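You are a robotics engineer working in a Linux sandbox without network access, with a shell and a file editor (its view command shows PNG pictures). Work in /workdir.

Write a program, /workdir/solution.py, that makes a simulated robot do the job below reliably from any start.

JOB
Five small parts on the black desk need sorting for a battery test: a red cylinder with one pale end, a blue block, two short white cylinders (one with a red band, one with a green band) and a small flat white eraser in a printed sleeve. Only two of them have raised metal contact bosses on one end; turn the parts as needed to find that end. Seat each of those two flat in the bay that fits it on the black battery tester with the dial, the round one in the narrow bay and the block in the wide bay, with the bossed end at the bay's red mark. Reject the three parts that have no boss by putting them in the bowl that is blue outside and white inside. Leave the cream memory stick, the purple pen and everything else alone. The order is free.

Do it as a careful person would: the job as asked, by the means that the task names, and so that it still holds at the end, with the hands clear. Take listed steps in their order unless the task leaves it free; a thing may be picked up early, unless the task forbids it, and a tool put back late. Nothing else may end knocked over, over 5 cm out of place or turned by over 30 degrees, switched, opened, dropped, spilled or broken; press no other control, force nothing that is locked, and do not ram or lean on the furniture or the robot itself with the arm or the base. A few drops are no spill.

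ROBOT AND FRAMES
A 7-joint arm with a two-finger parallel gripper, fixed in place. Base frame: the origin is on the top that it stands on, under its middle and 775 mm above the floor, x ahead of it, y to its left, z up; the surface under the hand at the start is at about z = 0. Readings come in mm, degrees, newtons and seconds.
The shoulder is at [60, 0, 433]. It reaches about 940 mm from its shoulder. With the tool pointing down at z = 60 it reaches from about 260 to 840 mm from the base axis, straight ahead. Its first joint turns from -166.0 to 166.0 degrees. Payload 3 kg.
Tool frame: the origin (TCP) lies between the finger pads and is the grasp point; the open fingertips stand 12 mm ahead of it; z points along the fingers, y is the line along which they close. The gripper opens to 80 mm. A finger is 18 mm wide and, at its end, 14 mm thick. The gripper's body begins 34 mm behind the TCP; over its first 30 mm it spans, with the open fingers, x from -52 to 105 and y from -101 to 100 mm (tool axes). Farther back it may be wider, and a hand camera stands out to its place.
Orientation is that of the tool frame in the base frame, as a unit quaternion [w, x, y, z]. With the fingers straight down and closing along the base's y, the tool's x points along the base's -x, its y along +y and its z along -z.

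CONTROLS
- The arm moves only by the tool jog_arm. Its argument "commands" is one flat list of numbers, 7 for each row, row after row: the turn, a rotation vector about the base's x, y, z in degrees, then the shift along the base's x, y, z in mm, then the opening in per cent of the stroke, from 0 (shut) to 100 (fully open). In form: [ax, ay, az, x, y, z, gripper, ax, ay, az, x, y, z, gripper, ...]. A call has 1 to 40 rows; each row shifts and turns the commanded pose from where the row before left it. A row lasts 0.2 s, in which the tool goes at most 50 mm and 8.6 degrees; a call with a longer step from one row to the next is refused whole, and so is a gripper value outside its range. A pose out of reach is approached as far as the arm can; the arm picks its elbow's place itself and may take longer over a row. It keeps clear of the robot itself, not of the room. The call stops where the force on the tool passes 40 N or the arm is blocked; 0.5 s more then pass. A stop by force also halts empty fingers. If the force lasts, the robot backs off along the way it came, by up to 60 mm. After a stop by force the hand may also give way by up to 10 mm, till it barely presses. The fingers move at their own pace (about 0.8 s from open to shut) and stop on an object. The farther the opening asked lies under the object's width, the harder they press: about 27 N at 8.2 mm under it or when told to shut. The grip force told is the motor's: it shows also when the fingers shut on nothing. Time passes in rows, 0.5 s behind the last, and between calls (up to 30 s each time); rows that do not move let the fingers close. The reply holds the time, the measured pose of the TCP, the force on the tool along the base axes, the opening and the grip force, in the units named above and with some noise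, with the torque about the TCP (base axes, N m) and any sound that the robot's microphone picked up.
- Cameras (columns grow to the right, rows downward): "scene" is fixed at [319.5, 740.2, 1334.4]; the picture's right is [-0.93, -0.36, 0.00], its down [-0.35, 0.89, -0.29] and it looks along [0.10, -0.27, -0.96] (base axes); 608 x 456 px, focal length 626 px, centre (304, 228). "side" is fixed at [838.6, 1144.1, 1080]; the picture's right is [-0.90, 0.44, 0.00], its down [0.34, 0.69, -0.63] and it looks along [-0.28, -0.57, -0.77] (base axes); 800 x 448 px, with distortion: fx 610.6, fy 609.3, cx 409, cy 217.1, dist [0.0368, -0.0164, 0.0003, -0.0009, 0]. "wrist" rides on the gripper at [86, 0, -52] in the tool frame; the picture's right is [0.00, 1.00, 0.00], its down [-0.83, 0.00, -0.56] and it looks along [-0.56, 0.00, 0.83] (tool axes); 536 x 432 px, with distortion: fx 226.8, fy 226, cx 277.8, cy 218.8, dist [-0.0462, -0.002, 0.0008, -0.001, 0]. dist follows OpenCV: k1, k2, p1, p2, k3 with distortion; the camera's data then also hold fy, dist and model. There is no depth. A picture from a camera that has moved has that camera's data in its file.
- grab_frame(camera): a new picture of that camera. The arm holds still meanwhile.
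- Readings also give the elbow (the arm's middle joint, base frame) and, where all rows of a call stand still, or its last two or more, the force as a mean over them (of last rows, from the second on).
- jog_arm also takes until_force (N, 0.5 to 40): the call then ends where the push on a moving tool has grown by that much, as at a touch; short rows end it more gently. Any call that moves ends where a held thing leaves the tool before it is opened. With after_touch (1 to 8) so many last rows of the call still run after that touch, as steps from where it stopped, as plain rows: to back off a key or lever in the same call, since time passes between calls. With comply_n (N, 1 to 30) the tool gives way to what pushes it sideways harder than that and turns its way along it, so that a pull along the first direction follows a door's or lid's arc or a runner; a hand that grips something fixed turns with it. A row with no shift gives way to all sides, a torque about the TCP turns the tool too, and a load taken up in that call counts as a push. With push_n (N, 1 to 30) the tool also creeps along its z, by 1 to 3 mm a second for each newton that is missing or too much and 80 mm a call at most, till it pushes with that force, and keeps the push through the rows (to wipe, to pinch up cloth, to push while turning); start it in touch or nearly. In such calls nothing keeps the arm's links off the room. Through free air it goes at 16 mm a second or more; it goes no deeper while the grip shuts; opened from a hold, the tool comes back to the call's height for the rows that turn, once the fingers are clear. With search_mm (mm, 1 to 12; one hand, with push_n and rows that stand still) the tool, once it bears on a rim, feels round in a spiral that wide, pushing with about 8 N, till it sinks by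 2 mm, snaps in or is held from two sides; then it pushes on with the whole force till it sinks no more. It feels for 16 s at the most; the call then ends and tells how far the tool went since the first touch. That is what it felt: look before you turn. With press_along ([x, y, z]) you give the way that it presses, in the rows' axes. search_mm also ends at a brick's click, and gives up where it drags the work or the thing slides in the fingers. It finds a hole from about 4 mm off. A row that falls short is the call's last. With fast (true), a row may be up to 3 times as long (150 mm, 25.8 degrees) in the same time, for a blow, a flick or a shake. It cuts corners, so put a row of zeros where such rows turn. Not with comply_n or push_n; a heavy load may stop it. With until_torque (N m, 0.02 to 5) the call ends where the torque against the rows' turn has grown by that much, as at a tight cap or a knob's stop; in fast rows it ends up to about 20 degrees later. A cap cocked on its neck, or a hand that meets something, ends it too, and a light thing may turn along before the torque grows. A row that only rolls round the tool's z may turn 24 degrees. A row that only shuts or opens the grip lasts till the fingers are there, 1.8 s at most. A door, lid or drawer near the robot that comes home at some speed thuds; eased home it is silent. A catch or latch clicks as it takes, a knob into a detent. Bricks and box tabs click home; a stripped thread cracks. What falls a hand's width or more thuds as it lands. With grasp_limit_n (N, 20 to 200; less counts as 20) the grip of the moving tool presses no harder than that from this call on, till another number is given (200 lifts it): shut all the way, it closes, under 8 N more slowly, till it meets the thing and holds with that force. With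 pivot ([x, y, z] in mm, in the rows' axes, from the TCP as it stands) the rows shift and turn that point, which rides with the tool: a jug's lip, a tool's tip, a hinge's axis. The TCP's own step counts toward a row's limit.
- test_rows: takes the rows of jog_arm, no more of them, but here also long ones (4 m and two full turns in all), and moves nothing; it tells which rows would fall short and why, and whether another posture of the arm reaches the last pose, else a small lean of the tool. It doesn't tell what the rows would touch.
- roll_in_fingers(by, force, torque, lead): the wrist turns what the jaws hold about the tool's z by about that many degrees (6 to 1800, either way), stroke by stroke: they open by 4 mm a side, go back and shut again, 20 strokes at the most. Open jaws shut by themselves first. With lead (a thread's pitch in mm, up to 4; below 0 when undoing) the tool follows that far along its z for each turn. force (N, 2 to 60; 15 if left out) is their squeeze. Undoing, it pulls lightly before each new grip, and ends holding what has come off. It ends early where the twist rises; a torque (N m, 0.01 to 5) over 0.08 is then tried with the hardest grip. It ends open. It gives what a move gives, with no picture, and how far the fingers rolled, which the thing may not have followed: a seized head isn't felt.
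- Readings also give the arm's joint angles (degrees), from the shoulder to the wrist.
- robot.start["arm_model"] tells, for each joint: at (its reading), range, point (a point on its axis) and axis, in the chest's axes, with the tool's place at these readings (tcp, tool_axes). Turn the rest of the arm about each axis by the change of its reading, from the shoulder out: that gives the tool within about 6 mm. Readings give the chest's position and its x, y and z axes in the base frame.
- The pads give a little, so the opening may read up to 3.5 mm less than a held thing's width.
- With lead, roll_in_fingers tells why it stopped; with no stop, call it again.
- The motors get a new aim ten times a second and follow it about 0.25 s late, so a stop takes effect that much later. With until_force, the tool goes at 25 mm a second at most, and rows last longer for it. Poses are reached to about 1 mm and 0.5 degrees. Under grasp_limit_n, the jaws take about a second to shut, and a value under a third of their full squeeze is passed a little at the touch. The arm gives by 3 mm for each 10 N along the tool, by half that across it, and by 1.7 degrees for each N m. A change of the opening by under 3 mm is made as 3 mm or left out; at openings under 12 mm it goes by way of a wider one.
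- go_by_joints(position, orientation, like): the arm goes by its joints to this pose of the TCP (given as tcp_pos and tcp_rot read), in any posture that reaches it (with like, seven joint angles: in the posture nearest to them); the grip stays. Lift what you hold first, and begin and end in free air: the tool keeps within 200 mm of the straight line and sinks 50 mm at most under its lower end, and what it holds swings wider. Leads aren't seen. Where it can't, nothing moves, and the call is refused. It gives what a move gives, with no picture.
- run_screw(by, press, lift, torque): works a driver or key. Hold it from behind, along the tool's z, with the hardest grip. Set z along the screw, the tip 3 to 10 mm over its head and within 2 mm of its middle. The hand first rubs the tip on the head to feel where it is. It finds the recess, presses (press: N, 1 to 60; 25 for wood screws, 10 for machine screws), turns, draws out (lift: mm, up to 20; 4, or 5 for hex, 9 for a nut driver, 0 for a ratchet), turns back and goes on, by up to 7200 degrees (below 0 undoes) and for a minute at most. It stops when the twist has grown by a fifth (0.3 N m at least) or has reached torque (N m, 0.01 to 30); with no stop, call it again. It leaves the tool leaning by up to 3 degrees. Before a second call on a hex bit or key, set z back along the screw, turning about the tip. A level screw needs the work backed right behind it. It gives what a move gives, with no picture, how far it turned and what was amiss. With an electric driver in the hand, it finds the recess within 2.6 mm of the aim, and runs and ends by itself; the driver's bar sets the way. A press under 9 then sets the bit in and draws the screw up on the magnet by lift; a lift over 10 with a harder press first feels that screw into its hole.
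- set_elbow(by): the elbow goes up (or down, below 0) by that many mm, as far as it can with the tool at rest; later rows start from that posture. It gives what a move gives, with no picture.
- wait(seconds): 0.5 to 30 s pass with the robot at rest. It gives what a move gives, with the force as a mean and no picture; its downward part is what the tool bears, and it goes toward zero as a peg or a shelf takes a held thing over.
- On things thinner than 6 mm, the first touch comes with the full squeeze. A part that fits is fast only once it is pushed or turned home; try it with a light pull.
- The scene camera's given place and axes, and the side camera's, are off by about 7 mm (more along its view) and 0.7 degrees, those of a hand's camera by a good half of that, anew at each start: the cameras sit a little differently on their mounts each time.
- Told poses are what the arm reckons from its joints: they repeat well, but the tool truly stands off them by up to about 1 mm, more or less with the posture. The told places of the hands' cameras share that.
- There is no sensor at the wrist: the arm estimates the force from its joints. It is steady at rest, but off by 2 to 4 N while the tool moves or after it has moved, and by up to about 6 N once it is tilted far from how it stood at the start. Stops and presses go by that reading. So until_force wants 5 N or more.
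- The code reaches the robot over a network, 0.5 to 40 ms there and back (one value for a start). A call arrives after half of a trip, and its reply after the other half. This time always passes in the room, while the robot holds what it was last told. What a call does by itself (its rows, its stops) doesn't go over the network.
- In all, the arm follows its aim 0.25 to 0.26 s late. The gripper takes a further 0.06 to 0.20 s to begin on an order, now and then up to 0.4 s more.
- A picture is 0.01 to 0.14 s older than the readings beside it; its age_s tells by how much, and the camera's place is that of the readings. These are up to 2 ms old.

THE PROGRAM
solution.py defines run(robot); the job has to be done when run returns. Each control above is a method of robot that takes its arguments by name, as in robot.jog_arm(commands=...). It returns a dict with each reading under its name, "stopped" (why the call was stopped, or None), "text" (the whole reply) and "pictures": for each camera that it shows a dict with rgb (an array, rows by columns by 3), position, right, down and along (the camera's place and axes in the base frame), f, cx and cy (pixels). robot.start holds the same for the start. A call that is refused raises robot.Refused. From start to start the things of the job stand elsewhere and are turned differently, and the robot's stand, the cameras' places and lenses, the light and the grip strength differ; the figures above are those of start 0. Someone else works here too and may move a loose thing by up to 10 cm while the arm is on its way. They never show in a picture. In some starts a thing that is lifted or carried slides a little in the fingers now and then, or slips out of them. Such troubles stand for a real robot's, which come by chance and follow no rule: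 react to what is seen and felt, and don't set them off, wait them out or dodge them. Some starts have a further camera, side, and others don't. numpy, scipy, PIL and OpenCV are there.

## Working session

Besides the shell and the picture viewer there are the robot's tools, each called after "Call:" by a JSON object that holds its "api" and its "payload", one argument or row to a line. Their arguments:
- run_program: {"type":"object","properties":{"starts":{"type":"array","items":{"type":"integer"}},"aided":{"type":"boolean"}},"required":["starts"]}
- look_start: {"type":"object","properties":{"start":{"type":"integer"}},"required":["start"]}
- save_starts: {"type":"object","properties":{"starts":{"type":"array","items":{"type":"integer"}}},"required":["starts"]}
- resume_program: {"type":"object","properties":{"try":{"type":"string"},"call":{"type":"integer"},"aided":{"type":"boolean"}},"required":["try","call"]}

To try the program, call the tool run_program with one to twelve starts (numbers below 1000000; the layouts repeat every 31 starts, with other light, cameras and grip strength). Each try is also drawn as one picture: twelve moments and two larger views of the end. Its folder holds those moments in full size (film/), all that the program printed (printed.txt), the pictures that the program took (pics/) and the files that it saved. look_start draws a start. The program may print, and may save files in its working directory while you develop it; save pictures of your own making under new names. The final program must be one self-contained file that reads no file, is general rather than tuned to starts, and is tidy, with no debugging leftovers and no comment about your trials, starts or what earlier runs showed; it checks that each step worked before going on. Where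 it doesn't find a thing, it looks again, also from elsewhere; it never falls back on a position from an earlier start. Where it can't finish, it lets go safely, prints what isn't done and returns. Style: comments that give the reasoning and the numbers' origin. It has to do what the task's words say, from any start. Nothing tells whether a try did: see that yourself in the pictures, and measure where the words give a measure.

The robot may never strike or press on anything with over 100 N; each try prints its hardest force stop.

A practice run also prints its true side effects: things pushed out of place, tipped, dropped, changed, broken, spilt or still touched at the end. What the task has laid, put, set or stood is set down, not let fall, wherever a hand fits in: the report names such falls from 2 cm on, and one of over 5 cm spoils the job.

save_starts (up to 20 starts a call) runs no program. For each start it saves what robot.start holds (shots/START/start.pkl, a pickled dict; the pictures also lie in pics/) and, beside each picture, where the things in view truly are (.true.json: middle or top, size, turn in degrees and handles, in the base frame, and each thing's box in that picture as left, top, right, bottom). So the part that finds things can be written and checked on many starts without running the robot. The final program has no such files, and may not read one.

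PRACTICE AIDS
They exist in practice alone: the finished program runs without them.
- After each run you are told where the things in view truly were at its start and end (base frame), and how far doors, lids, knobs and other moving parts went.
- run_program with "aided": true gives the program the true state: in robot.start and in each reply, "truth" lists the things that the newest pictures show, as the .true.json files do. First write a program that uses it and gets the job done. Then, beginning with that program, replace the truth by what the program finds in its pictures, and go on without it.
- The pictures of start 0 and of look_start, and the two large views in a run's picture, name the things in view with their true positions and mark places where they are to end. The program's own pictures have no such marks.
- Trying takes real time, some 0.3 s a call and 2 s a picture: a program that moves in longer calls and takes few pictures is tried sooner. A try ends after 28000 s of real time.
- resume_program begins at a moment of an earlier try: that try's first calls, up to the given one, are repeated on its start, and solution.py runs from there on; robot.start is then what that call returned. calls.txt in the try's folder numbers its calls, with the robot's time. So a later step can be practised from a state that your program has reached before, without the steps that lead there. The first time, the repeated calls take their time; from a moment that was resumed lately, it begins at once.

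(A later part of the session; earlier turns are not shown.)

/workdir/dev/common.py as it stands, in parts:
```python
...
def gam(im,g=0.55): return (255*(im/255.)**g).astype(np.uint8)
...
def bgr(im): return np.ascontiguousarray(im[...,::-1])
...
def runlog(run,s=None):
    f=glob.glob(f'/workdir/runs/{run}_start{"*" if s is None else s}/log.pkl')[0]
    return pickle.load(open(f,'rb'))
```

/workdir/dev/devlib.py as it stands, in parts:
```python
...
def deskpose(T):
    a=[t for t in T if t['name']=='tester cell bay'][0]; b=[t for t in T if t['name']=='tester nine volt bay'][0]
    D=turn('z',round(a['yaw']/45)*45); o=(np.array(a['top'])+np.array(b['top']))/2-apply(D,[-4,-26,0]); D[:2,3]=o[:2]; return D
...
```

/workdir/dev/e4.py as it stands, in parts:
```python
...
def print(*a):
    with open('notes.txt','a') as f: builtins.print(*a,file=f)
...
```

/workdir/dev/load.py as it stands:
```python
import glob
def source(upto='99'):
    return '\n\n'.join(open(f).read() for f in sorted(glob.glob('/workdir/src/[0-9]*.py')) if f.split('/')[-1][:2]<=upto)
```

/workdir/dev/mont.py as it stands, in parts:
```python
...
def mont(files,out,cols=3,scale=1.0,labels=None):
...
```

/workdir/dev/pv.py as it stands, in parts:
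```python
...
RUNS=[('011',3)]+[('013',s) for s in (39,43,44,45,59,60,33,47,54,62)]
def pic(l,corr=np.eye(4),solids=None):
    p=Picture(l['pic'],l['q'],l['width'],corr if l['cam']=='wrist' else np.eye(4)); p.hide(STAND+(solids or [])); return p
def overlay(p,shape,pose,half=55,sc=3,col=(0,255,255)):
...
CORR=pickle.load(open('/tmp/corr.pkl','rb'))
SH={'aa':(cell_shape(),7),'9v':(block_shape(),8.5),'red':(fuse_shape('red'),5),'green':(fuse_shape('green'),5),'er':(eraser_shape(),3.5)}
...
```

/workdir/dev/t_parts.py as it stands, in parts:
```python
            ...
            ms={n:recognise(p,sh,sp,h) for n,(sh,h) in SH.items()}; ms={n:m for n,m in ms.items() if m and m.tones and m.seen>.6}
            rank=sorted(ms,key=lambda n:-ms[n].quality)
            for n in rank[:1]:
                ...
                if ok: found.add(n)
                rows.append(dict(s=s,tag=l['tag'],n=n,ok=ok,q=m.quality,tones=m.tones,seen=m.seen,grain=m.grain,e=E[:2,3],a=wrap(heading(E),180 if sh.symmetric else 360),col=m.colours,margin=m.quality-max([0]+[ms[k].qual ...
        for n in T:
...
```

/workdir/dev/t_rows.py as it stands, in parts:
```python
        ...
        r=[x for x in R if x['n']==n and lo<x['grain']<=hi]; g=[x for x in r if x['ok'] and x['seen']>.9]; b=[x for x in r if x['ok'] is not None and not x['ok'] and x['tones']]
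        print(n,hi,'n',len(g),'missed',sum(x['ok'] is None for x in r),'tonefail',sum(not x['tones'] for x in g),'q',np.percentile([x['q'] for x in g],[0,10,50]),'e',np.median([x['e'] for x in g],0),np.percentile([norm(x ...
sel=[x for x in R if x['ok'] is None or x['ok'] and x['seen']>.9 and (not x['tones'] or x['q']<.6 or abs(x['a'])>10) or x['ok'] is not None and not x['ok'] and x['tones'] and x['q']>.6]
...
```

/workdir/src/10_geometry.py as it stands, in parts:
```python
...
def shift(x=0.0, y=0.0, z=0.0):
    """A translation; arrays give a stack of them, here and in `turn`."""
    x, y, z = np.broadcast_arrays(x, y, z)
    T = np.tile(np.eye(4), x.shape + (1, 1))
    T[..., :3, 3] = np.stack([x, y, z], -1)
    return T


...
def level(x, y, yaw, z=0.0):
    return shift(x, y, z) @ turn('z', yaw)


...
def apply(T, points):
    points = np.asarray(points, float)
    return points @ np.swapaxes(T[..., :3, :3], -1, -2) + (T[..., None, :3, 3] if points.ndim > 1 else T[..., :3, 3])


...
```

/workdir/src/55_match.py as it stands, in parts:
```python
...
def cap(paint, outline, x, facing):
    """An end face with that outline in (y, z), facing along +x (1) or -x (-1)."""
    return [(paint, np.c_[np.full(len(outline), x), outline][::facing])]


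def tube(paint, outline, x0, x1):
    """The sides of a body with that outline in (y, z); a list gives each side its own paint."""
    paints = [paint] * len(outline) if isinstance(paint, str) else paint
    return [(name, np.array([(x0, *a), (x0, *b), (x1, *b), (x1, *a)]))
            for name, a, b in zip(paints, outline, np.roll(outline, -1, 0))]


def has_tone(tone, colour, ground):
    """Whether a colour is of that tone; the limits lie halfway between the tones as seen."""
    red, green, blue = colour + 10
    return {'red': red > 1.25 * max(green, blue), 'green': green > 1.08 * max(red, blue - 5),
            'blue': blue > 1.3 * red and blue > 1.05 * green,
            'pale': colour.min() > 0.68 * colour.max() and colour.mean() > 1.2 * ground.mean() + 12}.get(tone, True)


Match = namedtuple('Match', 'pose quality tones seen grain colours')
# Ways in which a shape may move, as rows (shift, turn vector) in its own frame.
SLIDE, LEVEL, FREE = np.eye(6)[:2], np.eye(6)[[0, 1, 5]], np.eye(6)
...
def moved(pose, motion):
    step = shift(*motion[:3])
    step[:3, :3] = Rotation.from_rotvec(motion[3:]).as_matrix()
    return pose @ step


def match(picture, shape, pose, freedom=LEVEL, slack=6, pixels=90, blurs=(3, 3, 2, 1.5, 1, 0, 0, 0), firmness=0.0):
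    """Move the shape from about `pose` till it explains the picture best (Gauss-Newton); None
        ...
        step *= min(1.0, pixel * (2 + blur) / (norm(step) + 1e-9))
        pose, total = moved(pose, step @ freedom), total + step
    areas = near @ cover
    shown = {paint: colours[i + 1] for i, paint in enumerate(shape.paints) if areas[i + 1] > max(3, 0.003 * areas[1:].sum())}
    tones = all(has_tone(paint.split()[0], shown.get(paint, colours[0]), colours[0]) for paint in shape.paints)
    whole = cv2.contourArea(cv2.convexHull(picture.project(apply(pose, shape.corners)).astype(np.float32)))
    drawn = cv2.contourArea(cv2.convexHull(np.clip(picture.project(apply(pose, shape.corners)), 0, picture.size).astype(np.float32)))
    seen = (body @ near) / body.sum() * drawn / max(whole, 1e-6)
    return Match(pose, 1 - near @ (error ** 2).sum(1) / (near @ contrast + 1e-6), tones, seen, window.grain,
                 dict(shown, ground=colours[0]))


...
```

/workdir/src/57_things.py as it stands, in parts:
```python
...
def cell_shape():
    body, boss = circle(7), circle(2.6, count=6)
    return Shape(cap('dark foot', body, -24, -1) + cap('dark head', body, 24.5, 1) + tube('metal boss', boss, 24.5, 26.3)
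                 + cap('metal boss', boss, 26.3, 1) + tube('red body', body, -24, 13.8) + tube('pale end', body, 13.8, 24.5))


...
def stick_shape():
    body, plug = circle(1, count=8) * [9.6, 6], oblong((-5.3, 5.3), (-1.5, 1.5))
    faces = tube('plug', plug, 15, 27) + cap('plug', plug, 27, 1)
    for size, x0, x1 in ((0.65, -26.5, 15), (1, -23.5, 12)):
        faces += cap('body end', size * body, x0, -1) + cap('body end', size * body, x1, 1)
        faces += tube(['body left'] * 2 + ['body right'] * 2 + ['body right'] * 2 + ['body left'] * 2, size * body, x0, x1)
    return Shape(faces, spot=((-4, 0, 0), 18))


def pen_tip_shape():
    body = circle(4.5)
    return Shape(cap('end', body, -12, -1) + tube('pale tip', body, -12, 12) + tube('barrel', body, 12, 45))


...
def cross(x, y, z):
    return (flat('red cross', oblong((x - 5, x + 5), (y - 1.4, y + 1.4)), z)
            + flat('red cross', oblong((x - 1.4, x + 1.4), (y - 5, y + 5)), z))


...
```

View /tmp/a.png

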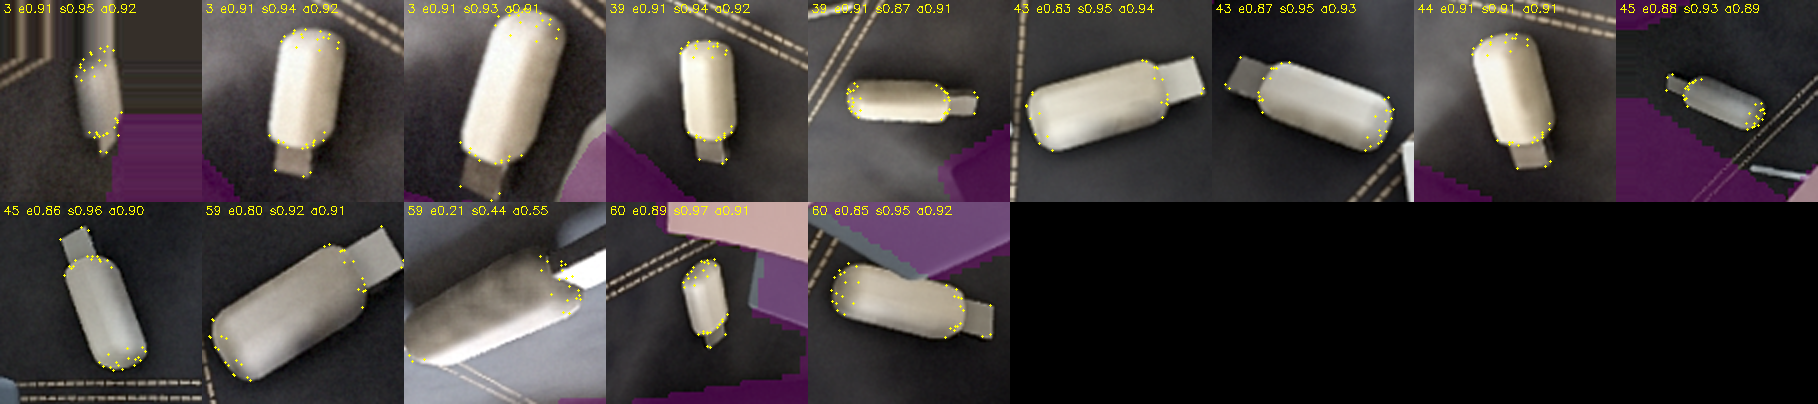

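```bash
cd /workdir/src; python3 - <<'E'
s=open('57_things.py').read()
s=s.replace("tube(['body left'] * 2 + ['body right'] * 2 + ['body right'] * 2 + ['body left'] * 2, size * body, x0, x1)","tube([f'facet {i}' for i in range(8)], size * body, x0, x1)")
s=s.replace("tube('barrel', body, 12, 45)","tube('purple barrel', body, 12, 45)")
open('57_things.py','w').write(s)
s=open('55_match.py').read()
s=s.replace("'blue': blue > 1.3 * red and blue > 1.05 * green,","'blue': blue > 1.3 * red and blue > 1.05 * green, 'purple': min(red, blue) > 1.1 * green,")
open('55_match.py','w').write(s)
E
cd ../dev; export OMP_NUM_THREADS=1; python3 t_parts.py 0 >/dev/null & python3 t_parts.py 1 >/dev/null; wait; python3 t_rows.py | tail -7
cat > t_hand.py <<'E'
from pv import *
ims=[];labs=[]; rng=np.random.default_rng(0)
for run,s in RUNS[:7]:
    G=runlog(run,s); D=deskpose(G['start']['truth']); L={l['tag']:l for l in G['log']}
    for n,k in (('aa cell','aa'),('nine volt battery','9v')):
        if 'over bay '+n not in L: continue
        sh=SH[k][0]; l=L['lifted '+n]; t=[t for t in l['truth'] if t['name']==n][0]
        X=level(*t['centre'][:2],t['yaw']-90,t['centre'][2]); H=inv(l['tool'])@X
        y=H[1,1]; x=H[:3,0]*[1,0,1]; x/=norm(x); yy=np.array([0,np.sign(y),0]); H[:3,:3]=np.c_[x,yy,np.cross(x,yy)]; H[1,3]=0
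        for tag in ('lifted ','over bay ','low bay '):
            l=L[tag+n]; p=pic(l,CORR[s]); X=l['tool']@H; res=[]
            for d in ([0,0,0,0,0,0],[4,0,0,0,0,0],[-4,0,0,0,0,0],[0,0,2,0,0,0],[0,0,0,0,.15,0]):
                m=match(p,sh,moved(X,np.array(d,float)),np.eye(6)[[0,1,2,4]],firmness=np.array([0,0,.01,.01])*float(sys.argv[1])); E=inv(X)@m.pose; res.append([*E[:3,3],np.degrees(-E[2,0])])
                if d[0]==0 and d[2]==0 and d[4]==0: m0=m
            print(s,k,tag,'q%.2f'%m0.quality,'seen %.2f'%m0.seen,*np.round(res,1))
            if tag!='low bay ': ims.append(overlay(p,sh,m0.pose,70,1.5)); labs.append(f'{s} {tag}')
mont(ims,'/tmp/a.png',8,1,labs)
E
python3 t_hand.py 0
```

```text
er 1.0 n 19 missed 0 tonefail 0 q [0.87 0.96 0.98] e [ 0.43 -0.72] [1.21 1.76 2.16] a [0.47 0.76 0.98] margin [0.01 0.02 0.07] false [0.87 0.8  0.76 0.75]
er 9 n 10 missed 0 tonefail 0 q [0.93 0.96 0.97] e [ 0.51 -1.53] [ 5.38 14.48 14.48] a [0.95 1.25 1.6 ] margin [0.01 0.01 0.01] false [0.93 0.85 0.84 0.83]
47
stick 1.0 [0.04 0.04 0.05 0.05 0.05 0.05 0.05 0.05 0.06 0.06 0.06 0.07]
stick 9 [0.03 0.04 0.06 0.06 0.06 0.07 0.08 0.08 0.08 0.1  0.1  0.1 ]
pen 1.0 [0.01 0.03 0.04 0.07 0.1  0.12 0.13 0.13 0.14 0.16 0.19 0.2 ]
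pen 9 [0.11 0.13 0.13 0.15 0.16 0.18 0.18 0.19 0.21 0.21 0.23 0.25]
3 aa lifted  q0.58 seen 0.77 [ 4.7 -0.   1.6  1.2] [12.6  0.1  4.3 -0.4] [ 0.5 -0.   0.4  1.6] [3.9 0.1 1.4 1.2] [ 7.3 -0.2  2.   1.7]
3 aa over bay  q0.88 seen 0.79 [-5.3 -0.4 -2.1  4.3] [-5.3 -0.4 -2.3  4.2] [-4.7 -0.1  0.4 -3.6] [-2.2 -0.4  1.4 -4.3] [-6.2 -0.4 -2.6  4.4]
3 aa low bay  q0.88 seen 0.73 [-4.3 -0.5  1.4 12.3] [-5.  -0.5  1.  12.3] [-6.  -0.5  0.9 13.3] [ 1.3 -0.7  5.6  3.6] [-3.7 -0.6  1.9 12.7]
3 9v lifted  q0.80 seen 0.96 [-0.7  0.4 -0.5  0.5] [-0.8  0.3 -0.8  0.4] [-0.6  0.3 -0.3  0.2] [-0.3  0.3  0.1  0. ] [-0.5  0.4 -0.2 -0. ]
3 9v over bay  q0.84 seen 0.80 [ 1.7 -0.6 -0.4 -1.9] [ 2.7 -0.6  0.8 -3. ] [ -4.   -0.8  -6.  -20. ] [ 2.7 -0.6  0.8 -2.9] [ 1.9 -0.6 -0.3 -2.5]
3 9v low bay  q0.83 seen 0.65 [-0.  -0.8 -3.2 -1.3] [ 2.2 -0.5 -0.2 -3. ] [ -4.   -1.1  -8.6 -22.6] [ 0.6 -0.7 -2.3 -2.3] [ 1.3 -0.5 -1.4 -2.1]
39 aa lifted  q0.71 seen 0.78 [-3.5  0.1  3.9  2. ] [ 5.5 -0.3  0.5 10.2] [-5.   0.1  5.3  2.9] [ 4.  -0.3  2.  11. ] [ 5.5 -0.3  0.5 10.1]
39 aa over bay  q0.60 seen 0.78 [ 1.6  1.6 -1.8 -2.7] [ 6.9  2.5 -1.4 10. ] [ 0.2  1.3 -0.5 -1.5] [ 1.8  1.5 -2.  -3. ] [ 9.4  2.9 -4.4  9.1]
39 aa low bay  q0.65 seen 0.78 [-1.1  0.6  0.4 -0.9] [ 8.9  1.3 -4.   7.1] [-1.   0.7  0.2 -0.7] [-0.7  0.8 -0.  -1.1] [ 9.3  1.4 -5.2  9.2]
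39 9v lifted  q0.73 seen 0.95 [-2.3  0.  -0.1 -5.8] [0.3 0.  0.7 1.1] [-2.9 -0.1 -0.6 -6. ] [-2.2  0.  -0.2 -6.5] [-1.3  0.1  0.3 -6. ]
39 9v over bay  q0.83 seen 0.75 [-1.  -0.1 -0.4 -0.6] [-1.  -0.2 -0.5 -0.4] [-1.  -0.2 -0.4 -0.5] [-0.6 -0.1 -0.1 -0.5] [-1.3 -0.2 -0.8 -0.3]
39 9v low bay  q0.84 seen 0.65 [-2.2 -0.1 -1.1  0.8] [-1.2  0.  -0.3 -0.2] [-2.9 -0.3 -1.9  1.4] [-1.5 -0.  -0.4  0.2] [-1.8 -0.1 -0.7  0.4]
43 aa lifted  q0.70 seen 0.75 [ 5.1  0.1 -1.8  8.4] [ 4.1  0.1 -0.4 10.1] [-2.   0.8  2.1  1.7] [ 4.3  0.2 -0.7  9.7] [ 4.4  0.1 -0.7  9.8]
43 aa over bay  q0.48 seen 0.75 [ 5.5  1.6 -2.8  8.9] [ 3.   1.8  0.7 12.3] [-2.8  0.1  2.4  1.2] [ 4.6  1.6 -1.4 10.3] [ 3.2  1.6  0.5 12.2]
43 aa low bay  q0.51 seen 0.75 [ 6.9  0.8 -5.3  5.1] [ 2.6  0.9  1.2 12.8] [-2.5  0.1  1.7  1.1] [ 4.2  0.7 -1.2  9.8] [ 4.1  0.8 -0.9 10.3]
43 9v lifted  q0.95 seen 0.92 [ 2.1  0.3 -0.4  1.1] [ 2.1  0.3 -0.4  1.1] [1.3 0.3 0.  1.5] [ 2.7  0.3 -0.7  0.9] [ 1.7  0.3 -0.2  0.8]
43 9v over bay  q0.86 seen 0.80 [ 2.2 -0.8 -2.8  4.5] [ 4.7 -0.9 -2.8  1.9] [ 0.8 -0.8 -2.9  6.1] [ 1.9 -0.7 -1.   1. ] [ 1.7 -0.8 -1.7  2.4]
43 9v low bay  q0.68 seen 0.92 [ 4.9 -3.8 -4.8  5.3] [ 6.3 -3.5 -5.6  5.6] [ 5.3 -3.6 -4.7  5.5] [10.8 -3.6 -5.   0.8] [ 8.8 -3.1 -3.4 -0.1]
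44 aa lifted  q0.64 seen 0.76 [-1.  -0.   1.5  0.9] [ 5.1 -0.6  0.2 10.8] [-1.6 -0.   2.1  1.4] [ 5.3 -0.6 -0.1 10.5] [ 5.7 -0.7 -0.6 10.4]
44 aa over bay  q0.46 seen 0.77 [-3.8  0.4  3.1  2.6] [ 3.4  1.5  1.4 14. ] [-4.1  0.4  3.4  2.8] [ 5.1  1.4 -0.9 11.7] [ 4.   1.3  0.5 13.4]
44 aa low bay  q0.63 seen 0.75 [ 9.9  1.  -7.   5. ] [ 3.8  0.6  0.6 12.6] [-2.5  0.3  1.7  1.5] [ 4.   0.6  0.2 12.2] [ 4.2  0.6 -0.  12.4]
44 9v lifted  q0.71 seen 0.94 [-1.4 -0.4  0.  -6.7] [ 0.5 -0.5  0.9  1.7] [-3.1 -0.5 -1.2 -6.4] [-2.5 -0.4 -0.6 -6.6] [-1.  -0.4  0.5 -6.9]
44 9v over bay  q0.83 seen 0.79 [ 0.6  0.2  0.8 -1.7] [ 0.9  0.2  1.2 -1.9] [-0.1  0.2  0.1 -1.2] [ 0.7  0.2  0.9 -2. ] [ 0.3  0.2  0.6 -1.5]
44 9v low bay  q0.84 seen 0.62 [-1.2  0.1 -0.4 -0.2] [-0.2  0.1  0.7 -0.8] [-2.  -0.1 -1.3  0.5] [-1.6 -0.1 -0.9  0.4] [-1.8 -0.1 -1.   0.1]
45 aa lifted  q0.61 seen 0.75 [ 7.  -1.6 -5.7  3.9] [ 3.6 -1.2  0.4 11.7] [ 0.6 -1.  -1.2 -1.2] [ 3.1 -1.2  1.  11.7] [ 3.9 -1.2  0.2 11.5]
45 aa over bay  q0.58 seen 0.75 [-0.7  1.1  5.8 17.9] [-2.1  1.2  7.8 19.8] [-3.   0.8  2.2  2.5] [-1.5  1.1  6.6 18.9] [-1.   1.1  6.2 18.6]
45 aa low bay  q0.65 seen 0.77 [ 1.6  0.7  1.8 12.2] [ 1.   0.7  2.9 13.5] [-1.4  0.6  0.7  0.8] [ 1.3  0.7  1.9 12. ] [ 1.5  0.7  2.1 12.6]
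45 9v lifted  q0.88 seen 0.90 [ 0.  -0.7 -1.2  0.5] [-0.1 -0.7 -1.   0.7] [-0.4 -0.6 -0.8  0.7] [-0.4 -0.6 -0.8  0.7] [ 0.3 -0.7 -1.4  0.3]
45 9v over bay  q0.82 seen 0.84 [-6.8  1.   8.  14.6] [ 6.6  0.7 -1.9 13.8] [-4.6  1.   4.2 11.2] [ 0.8  0.6  2.6 14.4] [-5.   0.7  7.2 15.8]
45 9v low bay  q0.74 seen 0.84 [-2.4  0.8  4.9 14.4] [ 8.8 -0.3 -2.1 12.5] [-10.1   0.4   7.4   5.3] [-0.4  1.   4.2 14.1] [-7.1 -0.5  8.3 15.7]
59 aa lifted  q0.54 seen 0.79 [ 3.  -1.1 -2.4 -2.6] [ 7.  -1.5 -2.3  8.6] [ 4.3 -1.4 -4.1 -4.5] [ 1.3 -0.8 -0.3 -0.6] [ 8.7 -1.7 -6.1  1.9]
59 aa over bay  q0.34 seen 0.80 [ 0.   1.  -0.7 -1.6] [ 4.   2.  -0.  11.3] [-0.1  1.1 -0.4 -1.2] [ 9.5  2.3 -9.2 -2.8] [ 4.5  1.9 -0.8 10.2]
59 aa low bay  q0.39 seen 0.79 [ 3.3  1.1 -4.3 -6.1] [ 4.8  1.  -1.4  9.1] [ 2.5  1.1 -3.4 -5. ] [ 7.   1.3 -5.4  2.5] [ 6.   1.1 -3.5  6.5]
59 9v lifted  q0.74 seen 0.96 [-0.4 -0.8  0.4  0.4] [-0.2 -0.9  0.8  0.1] [-0.1 -0.9  0.7 -0.8] [-0.6 -0.8  0.2  0.6] [-0.2 -0.9  0.6 -0.8]
59 9v over bay  q0.81 seen 0.83 [-0.   0.8  0.6 -7.3] [  0.    0.2 -10.4  -6.2] [ 0.2  0.9  0.9 -7.5] [-0.1  0.8  0.8 -6.7] [-0.4  0.9  0.1 -6.9]
59 9v low bay  q0.80 seen 0.81 [ 1.1  0.8  0.9 -9.8] [  0.2   0.7  -2.7 -14.3] [  0.8   0.8  -0.  -11.3] [-0.7  0.7 -2.4 -8.8] [  1.    0.8  -0.  -11.1]
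60 aa lifted  q0.27 seen 0.71 [ 6.5 -0.7  8.7 15.2] [ 5.1 -1.1 11.2 22.9] [-5.1 -0.7  7.  17.6] [-3.4 -0.8  6.2 24.1] [ 5.7 -0.9 10.6 19.9]
60 aa over bay  q0.88 seen 0.76 [-2.3  0.3 -2.2  2.3] [-1.3  0.2 -1.8  2. ] [-7.2  0.4 -4.8  3.7] [-3.8  0.2 -3.1  2.9] [-2.2  0.3 -2.2  2.3]
60 aa low bay  q0.90 seen 0.72 [-3.1  0.2  0.3  8.8] [-1.7  0.1  1.   8.2] [-1.7  0.1  1.1  8.3] [-2.   0.1  0.8  8.3] [-0.4  0.1  1.6  7.8]
```

View /tmp/a.png

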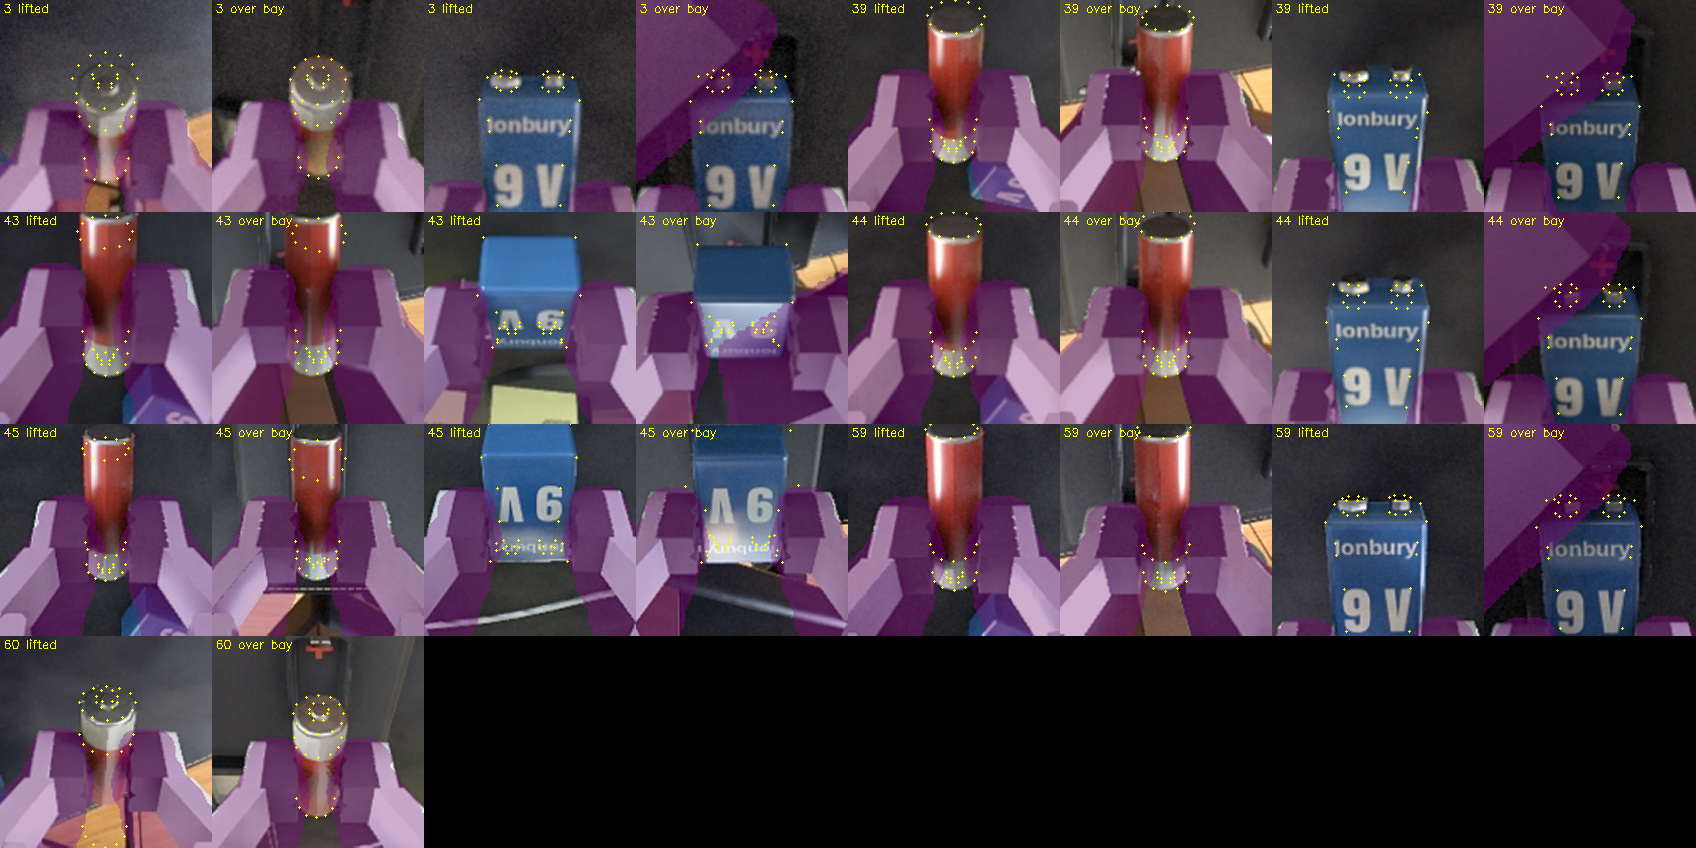

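```bash
cd /workdir/src; python3 - <<'E'
s=open('57_things.py').read()
s=s.replace("tube([f'facet {i}' for i in range(8)], size * body, x0, x1)","tube(['left', 'top', 'top', 'right'] * 2, size * body, x0, x1)")
s=s.replace("cap('dark foot', body, -24, -1) + cap('dark head', body, 24.5, 1)","cap('metal rim', body, -24, -1) + cap('dark foot', 0.9 * body, -24, -1) + cap('dark head', body, 24.5, 1)")
s=s.replace("tube('red body', body, -24, 13.8)","tube('metal rim', body, -24, -23.4) + tube('red body', body, -23.4, 13.8)")
open('57_things.py','w').write(s)
s=open('55_match.py').read()
s=s.replace("'pose quality tones seen grain colours'","'pose quality overlap tones seen grain colours'")
s=s.replace("    return Match(pose, 1 - near @ (error ** 2).sum(1) / (near @ contrast + 1e-6), tones,","""    there = contrast > 0.1 * (near * body) @ contrast / (near @ body)
    overlap = near @ (there & (body > 0.3)) / (near @ (there | (body > 0.3)) + 1e-6)
    return Match(pose, 1 - near @ (error ** 2).sum(1) / (near @ contrast + 1e-6), overlap, tones,""")
open('55_match.py','w').write(s)
E
cd ../dev; export OMP_NUM_THREADS=1; sed -i 's/ms\[n\].quality)/(ms[n].quality+ms[n].overlap))/; s/margin=m.quality-ms\[.er.\].quality/margin=m.quality+m.overlap-ms["er"].quality-ms["er"].overlap/; s/margin=m.quality-max(\[0\]+\[ms\[k\].quality/ov=m.overlap,margin=m.quality+m.overlap-max([0]+[ms[k].quality+ms[k].overlap/' t_parts.py; sed -i "s/'margin',np/'ov',np.percentile([x['ov'] for x in g],[0,10,50]),'margin',np/; s/'false',np.array(sorted(\[x\['q'\] for x in b\])\[::-1\]\[:4\])/'false',np.array(sorted([(x['q'],x['ov']) for x in b])[::-1][:4]).ravel()/" t_rows.py;  python3 t_parts.py 0 >/dev/null & python3 t_parts.py 1 >/dev/null; wait; python3 t_rows.py | sed 's/ e .* ov/ ov/'
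python3 - <<'E'
s=open('t_hand.py').read()
a=s.index("            for d in ("); b=s.index("            if tag!=")
s=s[:a]+'''            ms=[match(p,sh,X@shift(d),SLIDE,blurs=(1,0,0,0)) for d in (-7.5,-4.5,-1.5,1.5,4.5,7.5)]; m0=max(ms,key=lambda m:m.quality)
            print(s,k,tag[:4],'q%.2f'%m0.quality,(inv(X)@m0.pose)[:2,3].round(1),end=' | ')
'''+s[b:].replace("mont(","        print()\nmont(")
s=s.replace("('lifted ','over bay ','low bay ')","('gripped ','lifted ','over bay ','low bay ')")
open('t_hand.py','w').write(s)
E
python3 t_hand.py
cat > t1.py <<'E'
from pv import *
for run,s in RUNS[:7]:
    L=runlog(run,s)['log']; ref=None; o=[]
    for l in L:
        if not l['held']: continue
        n='cartridge fuse' if l['held'].startswith('fuse') else l['held']
        ts=[t for t in l['truth'] if t['name']==n]
        if not ts: continue
        h=min((apply(inv(l['tool']),t['centre']) for t in ts),key=norm)
        if l['tag'].startswith('gripped'): ref=h
        elif norm(h-ref)>1.5: o.append((l['tag'],(h-ref).round(1)))
    print(s,o)
E
python3 t1.py
```

```text
aa 1.0 n 53 missed 1 tonefail 0 q [0.64 0.83 0.88] ov [0.82 0.83 0.92] margin [0.14 0.2  0.28] false [0.37 0.43]
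aa 9 n 10 missed 0 tonefail 0 q [0.82 0.82 0.87] ov [0.89 0.9  0.91] margin [0.22 0.24 0.26] false []
9v 1.0 n 38 missed 8 tonefail 0 q [0.6  0.88 0.93] ov [0.54 0.82 0.94] margin [0.27 0.46 0.84] false [0.67 0.51]
9v 9 n 14 missed 0 tonefail 0 q [0.81 0.91 0.93] ov [0.85 0.86 0.9 ] margin [0.36 0.41 0.51] false []
red 1.0 n 14 missed 0 tonefail 0 q [0.92 0.92 0.93] ov [0.8  0.84 0.9 ] margin [0.35 0.37 0.49] false []
red 9 n 12 missed 0 tonefail 0 q [0.87 0.93 0.95] ov [0.79 0.82 0.88] margin [0.29 0.3  0.36] false []
green 1.0 n 18 missed 0 tonefail 0 q [0.89 0.91 0.94] ov [0.72 0.77 0.83] margin [0.32 0.37 0.49] false []
green 9 n 11 missed 0 tonefail 0 q [0.88 0.93 0.95] ov [0.77 0.79 0.86] margin [0.28 0.28 0.36] false []
er 1.0 n 19 missed 0 tonefail 0 q [0.87 0.96 0.98] ov [0.49 0.93 0.95] margin [0.26 0.4  0.44] false [0.87 0.38 0.86 0.8  0.8  0.73 0.76 0.55]
er 9 n 10 missed 0 tonefail 0 q [0.93 0.96 0.97] ov [0.84 0.85 0.92] margin [0.25 0.29 0.35] false [0.93 0.72 0.85 0.69 0.83 0.88 0.77 0.34]
30
stick 1.0 [0.01 0.07 0.08 0.1  0.14 0.15 0.16 0.17 0.18 0.18 0.18 0.19]
stick 9 [0.02 0.08 0.15 0.17 0.18 0.19 0.19 0.19 0.2  0.22 0.22 0.24]
pen 1.0 [0.2  0.24 0.25 0.25 0.34 0.36 0.39 0.4  0.41 0.42 0.48 0.48]
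pen 9 [0.31 0.31 0.35 0.36 0.37 0.4  0.43 0.43 0.44 0.48 0.49 0.52]
3 aa grip q0.48 [8.8 0.2] | 3 aa lift q0.57 [1.4 0.1] | 3 aa over q0.84 [ 1.5 -0.7] | 3 aa low  q0.73 [-0.1 -0.8] | 
3 9v grip q0.84 [-0.1  0.2] | 3 9v lift q0.80 [-0.3  0.4] | 3 9v over q0.85 [ 1.4 -0.6] | 3 9v low  q0.83 [ 1.8 -0.5] | 
39 aa grip q0.77 [1. 0.] | 39 aa lift q0.73 [1.2 0.1] | 39 aa over q0.60 [-0.5  0.9] | 39 aa low  q0.65 [-0.2  0.5] | 
39 9v grip q0.76 [-0.4 -0.3] | 39 9v lift q0.76 [-0.2  0. ] | 39 9v over q0.84 [-0.6 -0.1] | 39 9v low  q0.85 [-1.1  0. ] | 
43 aa grip q0.75 [-0.7  0.3] | 43 aa lift q0.69 [0.3 0.7] | 43 aa over q0.42 [-0.8  0.2] | 43 aa low  q0.46 [-1.   0.2] | 
43 9v grip q0.87 [2.1 0.1] | 43 9v lift q0.95 [1.6 0.4] | 43 9v over q0.86 [ 0.9 -0.5] | 43 9v low  q0.87 [ 0.9 -1.1] | 
44 aa grip q0.66 [ 0.8 -0.3] | 44 aa lift q0.65 [ 0.8 -0.1] | 44 aa over q0.47 [-1.   0.4] | 44 aa low  q0.56 [-0.5  0.3] | 
44 9v grip q0.76 [ 0.5 -0.6] | 44 9v lift q0.75 [ 0.2 -0.5] | 44 9v over q0.83 [-0.4  0.2] | 44 9v low  q0.84 [-0.8  0.1] | 
45 aa grip q0.68 [ 0.2 -1. ] | 45 aa lift q0.59 [-0.2 -1. ] | 45 aa over q0.54 [-1.4  0.9] | 45 aa low  q0.66 [-0.8  0.6] | 
45 9v grip q0.88 [-0.9 -0.5] | 45 9v lift q0.88 [-1.  -0.7] | 45 9v over q0.75 [-0.8  0.8] | 45 9v low  q0.75 [8.6 0.1] | 
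59 aa grip q0.60 [ 1.4 -0.9] | 59 aa lift q0.55 [ 1.4 -0.7] | 59 aa over q0.39 [4.6 1.5] | 59 aa low  q0.42 [0.1 0.8] | 
59 9v grip q0.79 [-0.5 -0.8] | 59 9v lift q0.74 [-0.6 -0.8] | 59 9v over q0.83 [-1.5  0.8] | 59 9v low  q0.83 [-1.1  0.7] | 
60 aa grip q0.69 [ 3.  -1.6] | 60 aa lift q0.47 [ 3.3 -0.7] | 60 aa over q0.88 [2.9 0.1] | 60 aa low  q0.84 [0.7 0.1] | 
3 []
39 [('lifted eraser', array([-6. , -0. , 31.3])), ('over bowl eraser', array([-122.8, -486.7,   87.6])), ('over bowl eraser', array([-4.8, -0.6,  3.4]))]
43 [('over bowl fuse0', array([ 0.3, -0.3,  1.8]))]
44 []
45 [('over bowl eraser', array([ 0. , -1.2,  1.1])), ('over bay aa cell', array([ 1. , -1.3,  0.6])), ('low bay aa cell', array([ 0.2, -1.9,  0.6])), ('over bay nine volt battery', array([ 1. , -1.5,  1. ])), ('low bay nine volt battery', array([ 1.2, -1.1,  0.5]))]
59 [('over bowl eraser', array([-1.3,  0.6,  0.8]))]
60 []
```

```bash
cd /workdir/dev; python3 - <<'E'
s=open('t_hand.py').read()
s=s.replace("X=l['tool']@H; res=[]","X=l['tool']@H; res=[]; b=cv2.GaussianBlur(p.rgb,(0,0),.7); p.rgb=500*b/(b.sum(-1,keepdims=True)+float(sys.argv[1]))")
s=s.replace("print(s,k,tag[:4],'q%.2f'%m0.quality,(inv(X)@m0.pose)[:2,3].round(1),end=' | ')","m1=match(p,sh,m0.pose,np.eye(6)[[0,1,2,4]],blurs=(1,1,0,0,0,0)); E=inv(X)@m1.pose; print(s,k,tag[:2],'q%.2f'%m0.quality,(inv(X)@m0.pose)[:2,3].round(1),np.round([E[0,3],E[2,3],np.degrees(-E[2,0])],1),end=' | ')")
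s=s.replace("ims.append(overlay(p,sh,m0.pose,70,1.5))","p.rgb=np.clip(p.rgb,0,255); ims.append(overlay(p,sh,m0.pose,70,1.5))")
open('t_hand.py','w').write(s)
E
python3 t_hand.py 100
```

```text
3 aa gr q0.59 [-4.6 -0.2] [-4.8 -0.5  5. ] | 3 aa li q0.44 [-3.1  0.7] [-4.6 -0.9  3.3] | 3 aa ov q0.92 [ 0.2 -0.9] [-0.8 -0.1  2. ] | 3 aa lo q0.90 [ 0.1 -0.8] [-1.7 -0.   3.8] | 
3 9v gr q0.89 [-0.1  0.2] [-1.2 -1.5  0.8] | 3 9v li q0.88 [-0.2  0.3] [-0.4 -0.2 -0.4] | 3 9v ov q0.90 [ 1.8 -0.6] [ 2.2  0.1 -2.7] | 3 9v lo q0.91 [ 1.  -0.5] [ 1.4 -0.9 -2.1] | 
39 aa gr q0.88 [ 1.4 -0. ] [ 1.7 -0.3  0.2] | 39 aa li q0.87 [ 1.7 -0. ] [ 2.2 -0.4  0.4] | 39 aa ov q0.68 [0.1 0.3] [-2.1  2.1  1.2] | 39 aa lo q0.73 [0.1 0.4] [-1.3  1.   1.4] | 
39 9v gr q0.87 [-0.5 -0.4] [-0.5 -0.   0.5] | 39 9v li q0.87 [ 0.1 -0.1] [0.2 0.  0.1] | 39 9v ov q0.91 [-0.8 -0.2] [-0.4  0.2 -1. ] | 39 9v lo q0.92 [-1.1 -0.1] [-1.7 -0.6 -0.1] | 
43 aa gr q0.88 [-0.4  0.3] [-1.   1.   1.6] | 43 aa li q0.86 [0.4 0.7] [-0.4  1.   1.7] | 43 aa ov q0.71 [-0.5 -0.1] [-2.2  1.8  1.5] | 43 aa lo q0.73 [-0.6 -0.1] [-2.   1.2  1.6] | 
43 9v gr q0.92 [1.9 0. ] [0.9 0.6 2.1] | 43 9v li q0.98 [1.2 0.4] [0.3 0.4 0.8] | 43 9v ov q0.90 [ 0.5 -0.5] [ 1.8 -0.5 -0.1] | 43 9v lo q0.90 [ 0.7 -0.7] [ 5.5 -1.9 -1.7] | 
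44 aa gr q0.85 [ 1.4 -0.4] [1.3 0.2 1.5] | 44 aa li q0.85 [ 1.4 -0.2] [0.5 0.9 1.9] | 44 aa ov q0.72 [-0.4  0.1] [-2.4  1.7  2.7] | 44 aa lo q0.76 [-0.1  0.2] [-1.6  0.8  2.7] | 
44 9v gr q0.87 [ 0.5 -0.6] [-0.1 -0.7  1.1] | 44 9v li q0.85 [ 0.4 -0.5] [ 0.3 -0.1  0.3] | 44 9v ov q0.90 [-0.4  0.2] [ 0.4  0.8 -1.2] | 44 9v lo q0.92 [-0.8  0. ] [-1.  -0.1 -0.4] | 
45 aa gr q0.87 [ 0.5 -1. ] [ 0.7 -0.4  0.4] | 45 aa li q0.84 [ 0.4 -1. ] [-0.4  0.9  2. ] | 45 aa ov q0.77 [-1.3  0.8] [-1.2 -0.2  1.3] | 45 aa lo q0.80 [0.4 0.7] [ 0.1 -0.8  0.2] | 
45 9v gr q0.94 [-0.9 -0.5] [-0.6 -0.4  1.5] | 45 9v li q0.91 [-1.1 -0.7] [-1.1 -0.1  2.6] | 45 9v ov q0.84 [-0.8  0.6] [-0.8  0.1  1.1] | 45 9v lo q0.74 [0.3 0.7] [-1.   0.3  0.8] | 
59 aa gr q0.85 [ 1.6 -0.9] [1.3 0.4 0.7] | 59 aa li q0.83 [ 1.6 -0.7] [1.  0.9 1.6] | 59 aa ov q0.70 [-0.2  0.6] [-1.8  1.8  1.9] | 59 aa lo q0.73 [0.2 0.6] [-1.7  1.8  2.6] | 
59 9v gr q0.90 [-0.5 -1. ] [-0.5  0.  -0.3] | 59 9v li q0.88 [-0.6 -1. ] [-0.4  0.4 -0.4] | 59 9v ov q0.90 [-1.4  0.7] [-0.5  1.2 -3.6] | 59 9v lo q0.91 [-1.1  0.6] [-0.3  0.8 -3.7] | 
60 aa gr q0.76 [ 1.4 -1.8] [-1.1 -1.2  3.2] | 60 aa li q0.42 [-8.7 -0.7] [-7.2  0.8 -1.9] | 60 aa ov q0.88 [ 1.5 -0.1] [-0.  -0.7  1.5] | 60 aa lo q0.84 [ 0.9 -0. ] [-0.2  0.2  3.6] | 
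```

View /tmp/a.png

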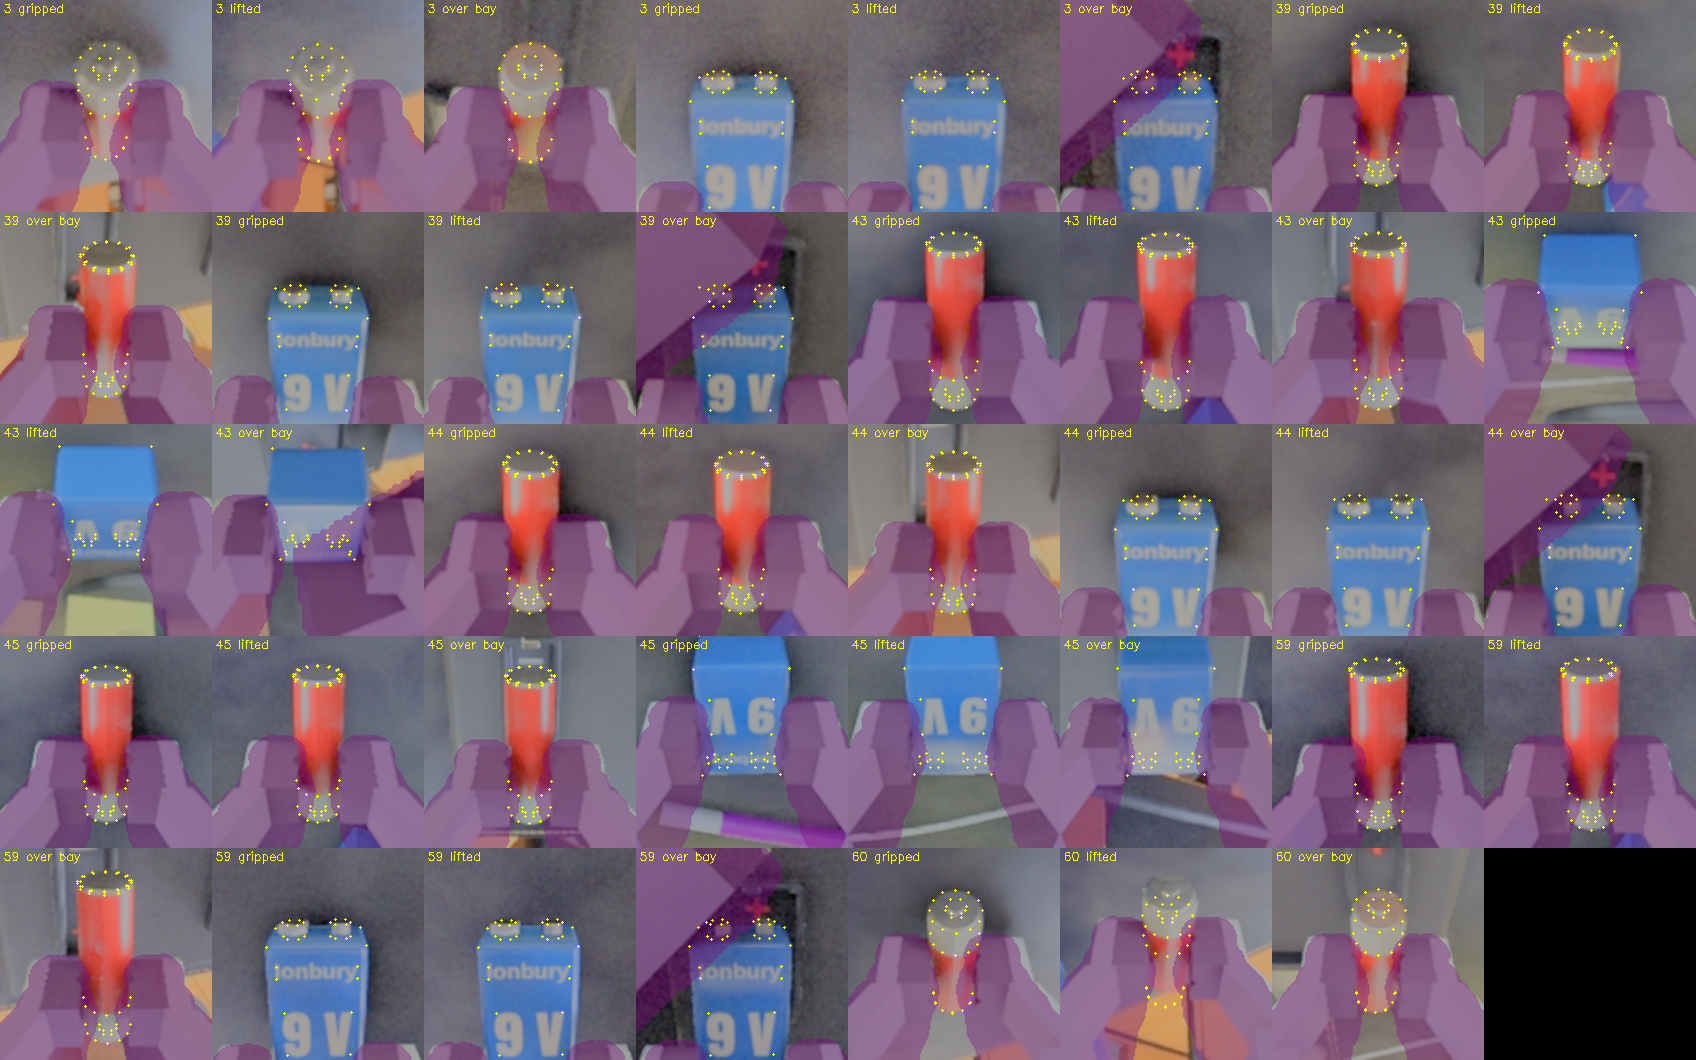

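```bash
cd /workdir/dev; cat > t1.py <<'E'
from pv import *
ims=[]
for s in (45,59):
    L={l['tag']:l for l in runlog('013',s)['log']}
    for tag in ('gripped aa cell','lifted aa cell','over bay aa cell','low bay aa cell','gripped nine volt battery','lifted nine volt battery','over bay nine volt battery','low bay nine volt battery'):
        l=L[tag]; p=pic(l); M=inv(l['tool'])@p.told
        print(s,tag,M[:3,3],np.degrees(Rotation.from_matrix(M[:3,:3]).as_rotvec()),l['width'],l['tool'][2,:3])
        im=bgr(gam(l['pic']['rgb'][220:400,200:360],.7)); im=cv2.resize(im,None,fx=1.4,fy=1.4); im[:,::28]=(0,255,255); ims.append(im)
mont(ims,'/tmp/a.png',8,1)
E
python3 t1.py
```

```text
45 gripped aa cell [ 85.8   -0.43 -52.28] [-26.73 -26.8   87.1 ] 12.2 [ 0.26 -0.01 -0.97]
45 lifted aa cell [ 85.68  -0.39 -51.96] [-26.79 -26.89  87.03] 12.2 [ 0.26 -0.01 -0.97]
45 over bay aa cell [ 86.57   0.67 -51.83] [-26.83 -26.75  86.98] 12.2 [ 0.28  0.   -0.96]
45 low bay aa cell [ 86.34   0.34 -51.61] [-26.99 -26.8   86.96] 12.2 [ 0.29 -0.   -0.96]
45 gripped nine volt battery [ 86.62  -0.35 -51.95] [-26.76 -26.74  87.05] 25.2 [ 0.11  0.   -0.99]
45 lifted nine volt battery [ 86.61  -0.52 -51.78] [-26.79 -26.77  86.96] 25.2 [ 0.1  -0.   -0.99]
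45 over bay nine volt battery [ 86.5    0.48 -51.84] [-26.89 -26.74  87.04] 25.2 [ 0.1   0.16 -0.98]
45 low bay nine volt battery [ 86.75   0.78 -51.99] [-26.82 -26.78  86.96] 25.2 [ 0.1   0.17 -0.98]
59 gripped aa cell [ 85.44  -0.19 -52.14] [-26.73 -26.89  87.08] 12.5 [ 0.25 -0.04 -0.97]
59 lifted aa cell [ 85.4   -0.15 -52.06] [-26.78 -26.82  87.05] 12.5 [ 0.25 -0.05 -0.97]
59 over bay aa cell [ 86.93   0.44 -51.63] [-26.81 -26.74  86.95] 12.5 [ 0.07  0.24 -0.97]
59 low bay aa cell [ 86.8    0.37 -51.34] [-26.88 -26.87  86.97] 12.5 [ 0.07  0.25 -0.97]
59 gripped nine volt battery [ 86.7    0.88 -51.69] [-26.81 -26.78  87.08] 24.8 [ 0.26 -0.   -0.97]
59 lifted nine volt battery [ 86.78   1.   -51.84] [-26.76 -26.89  87.03] 24.8 [ 0.26  0.   -0.97]
59 over bay nine volt battery [ 85.75  -0.86 -51.94] [-26.84 -26.77  86.95] 24.8 [ 0.17 -0.21 -0.96]
59 low bay nine volt battery [ 85.94  -0.74 -51.45] [-26.79 -26.81  86.95] 24.8 [ 0.17 -0.21 -0.96]
```

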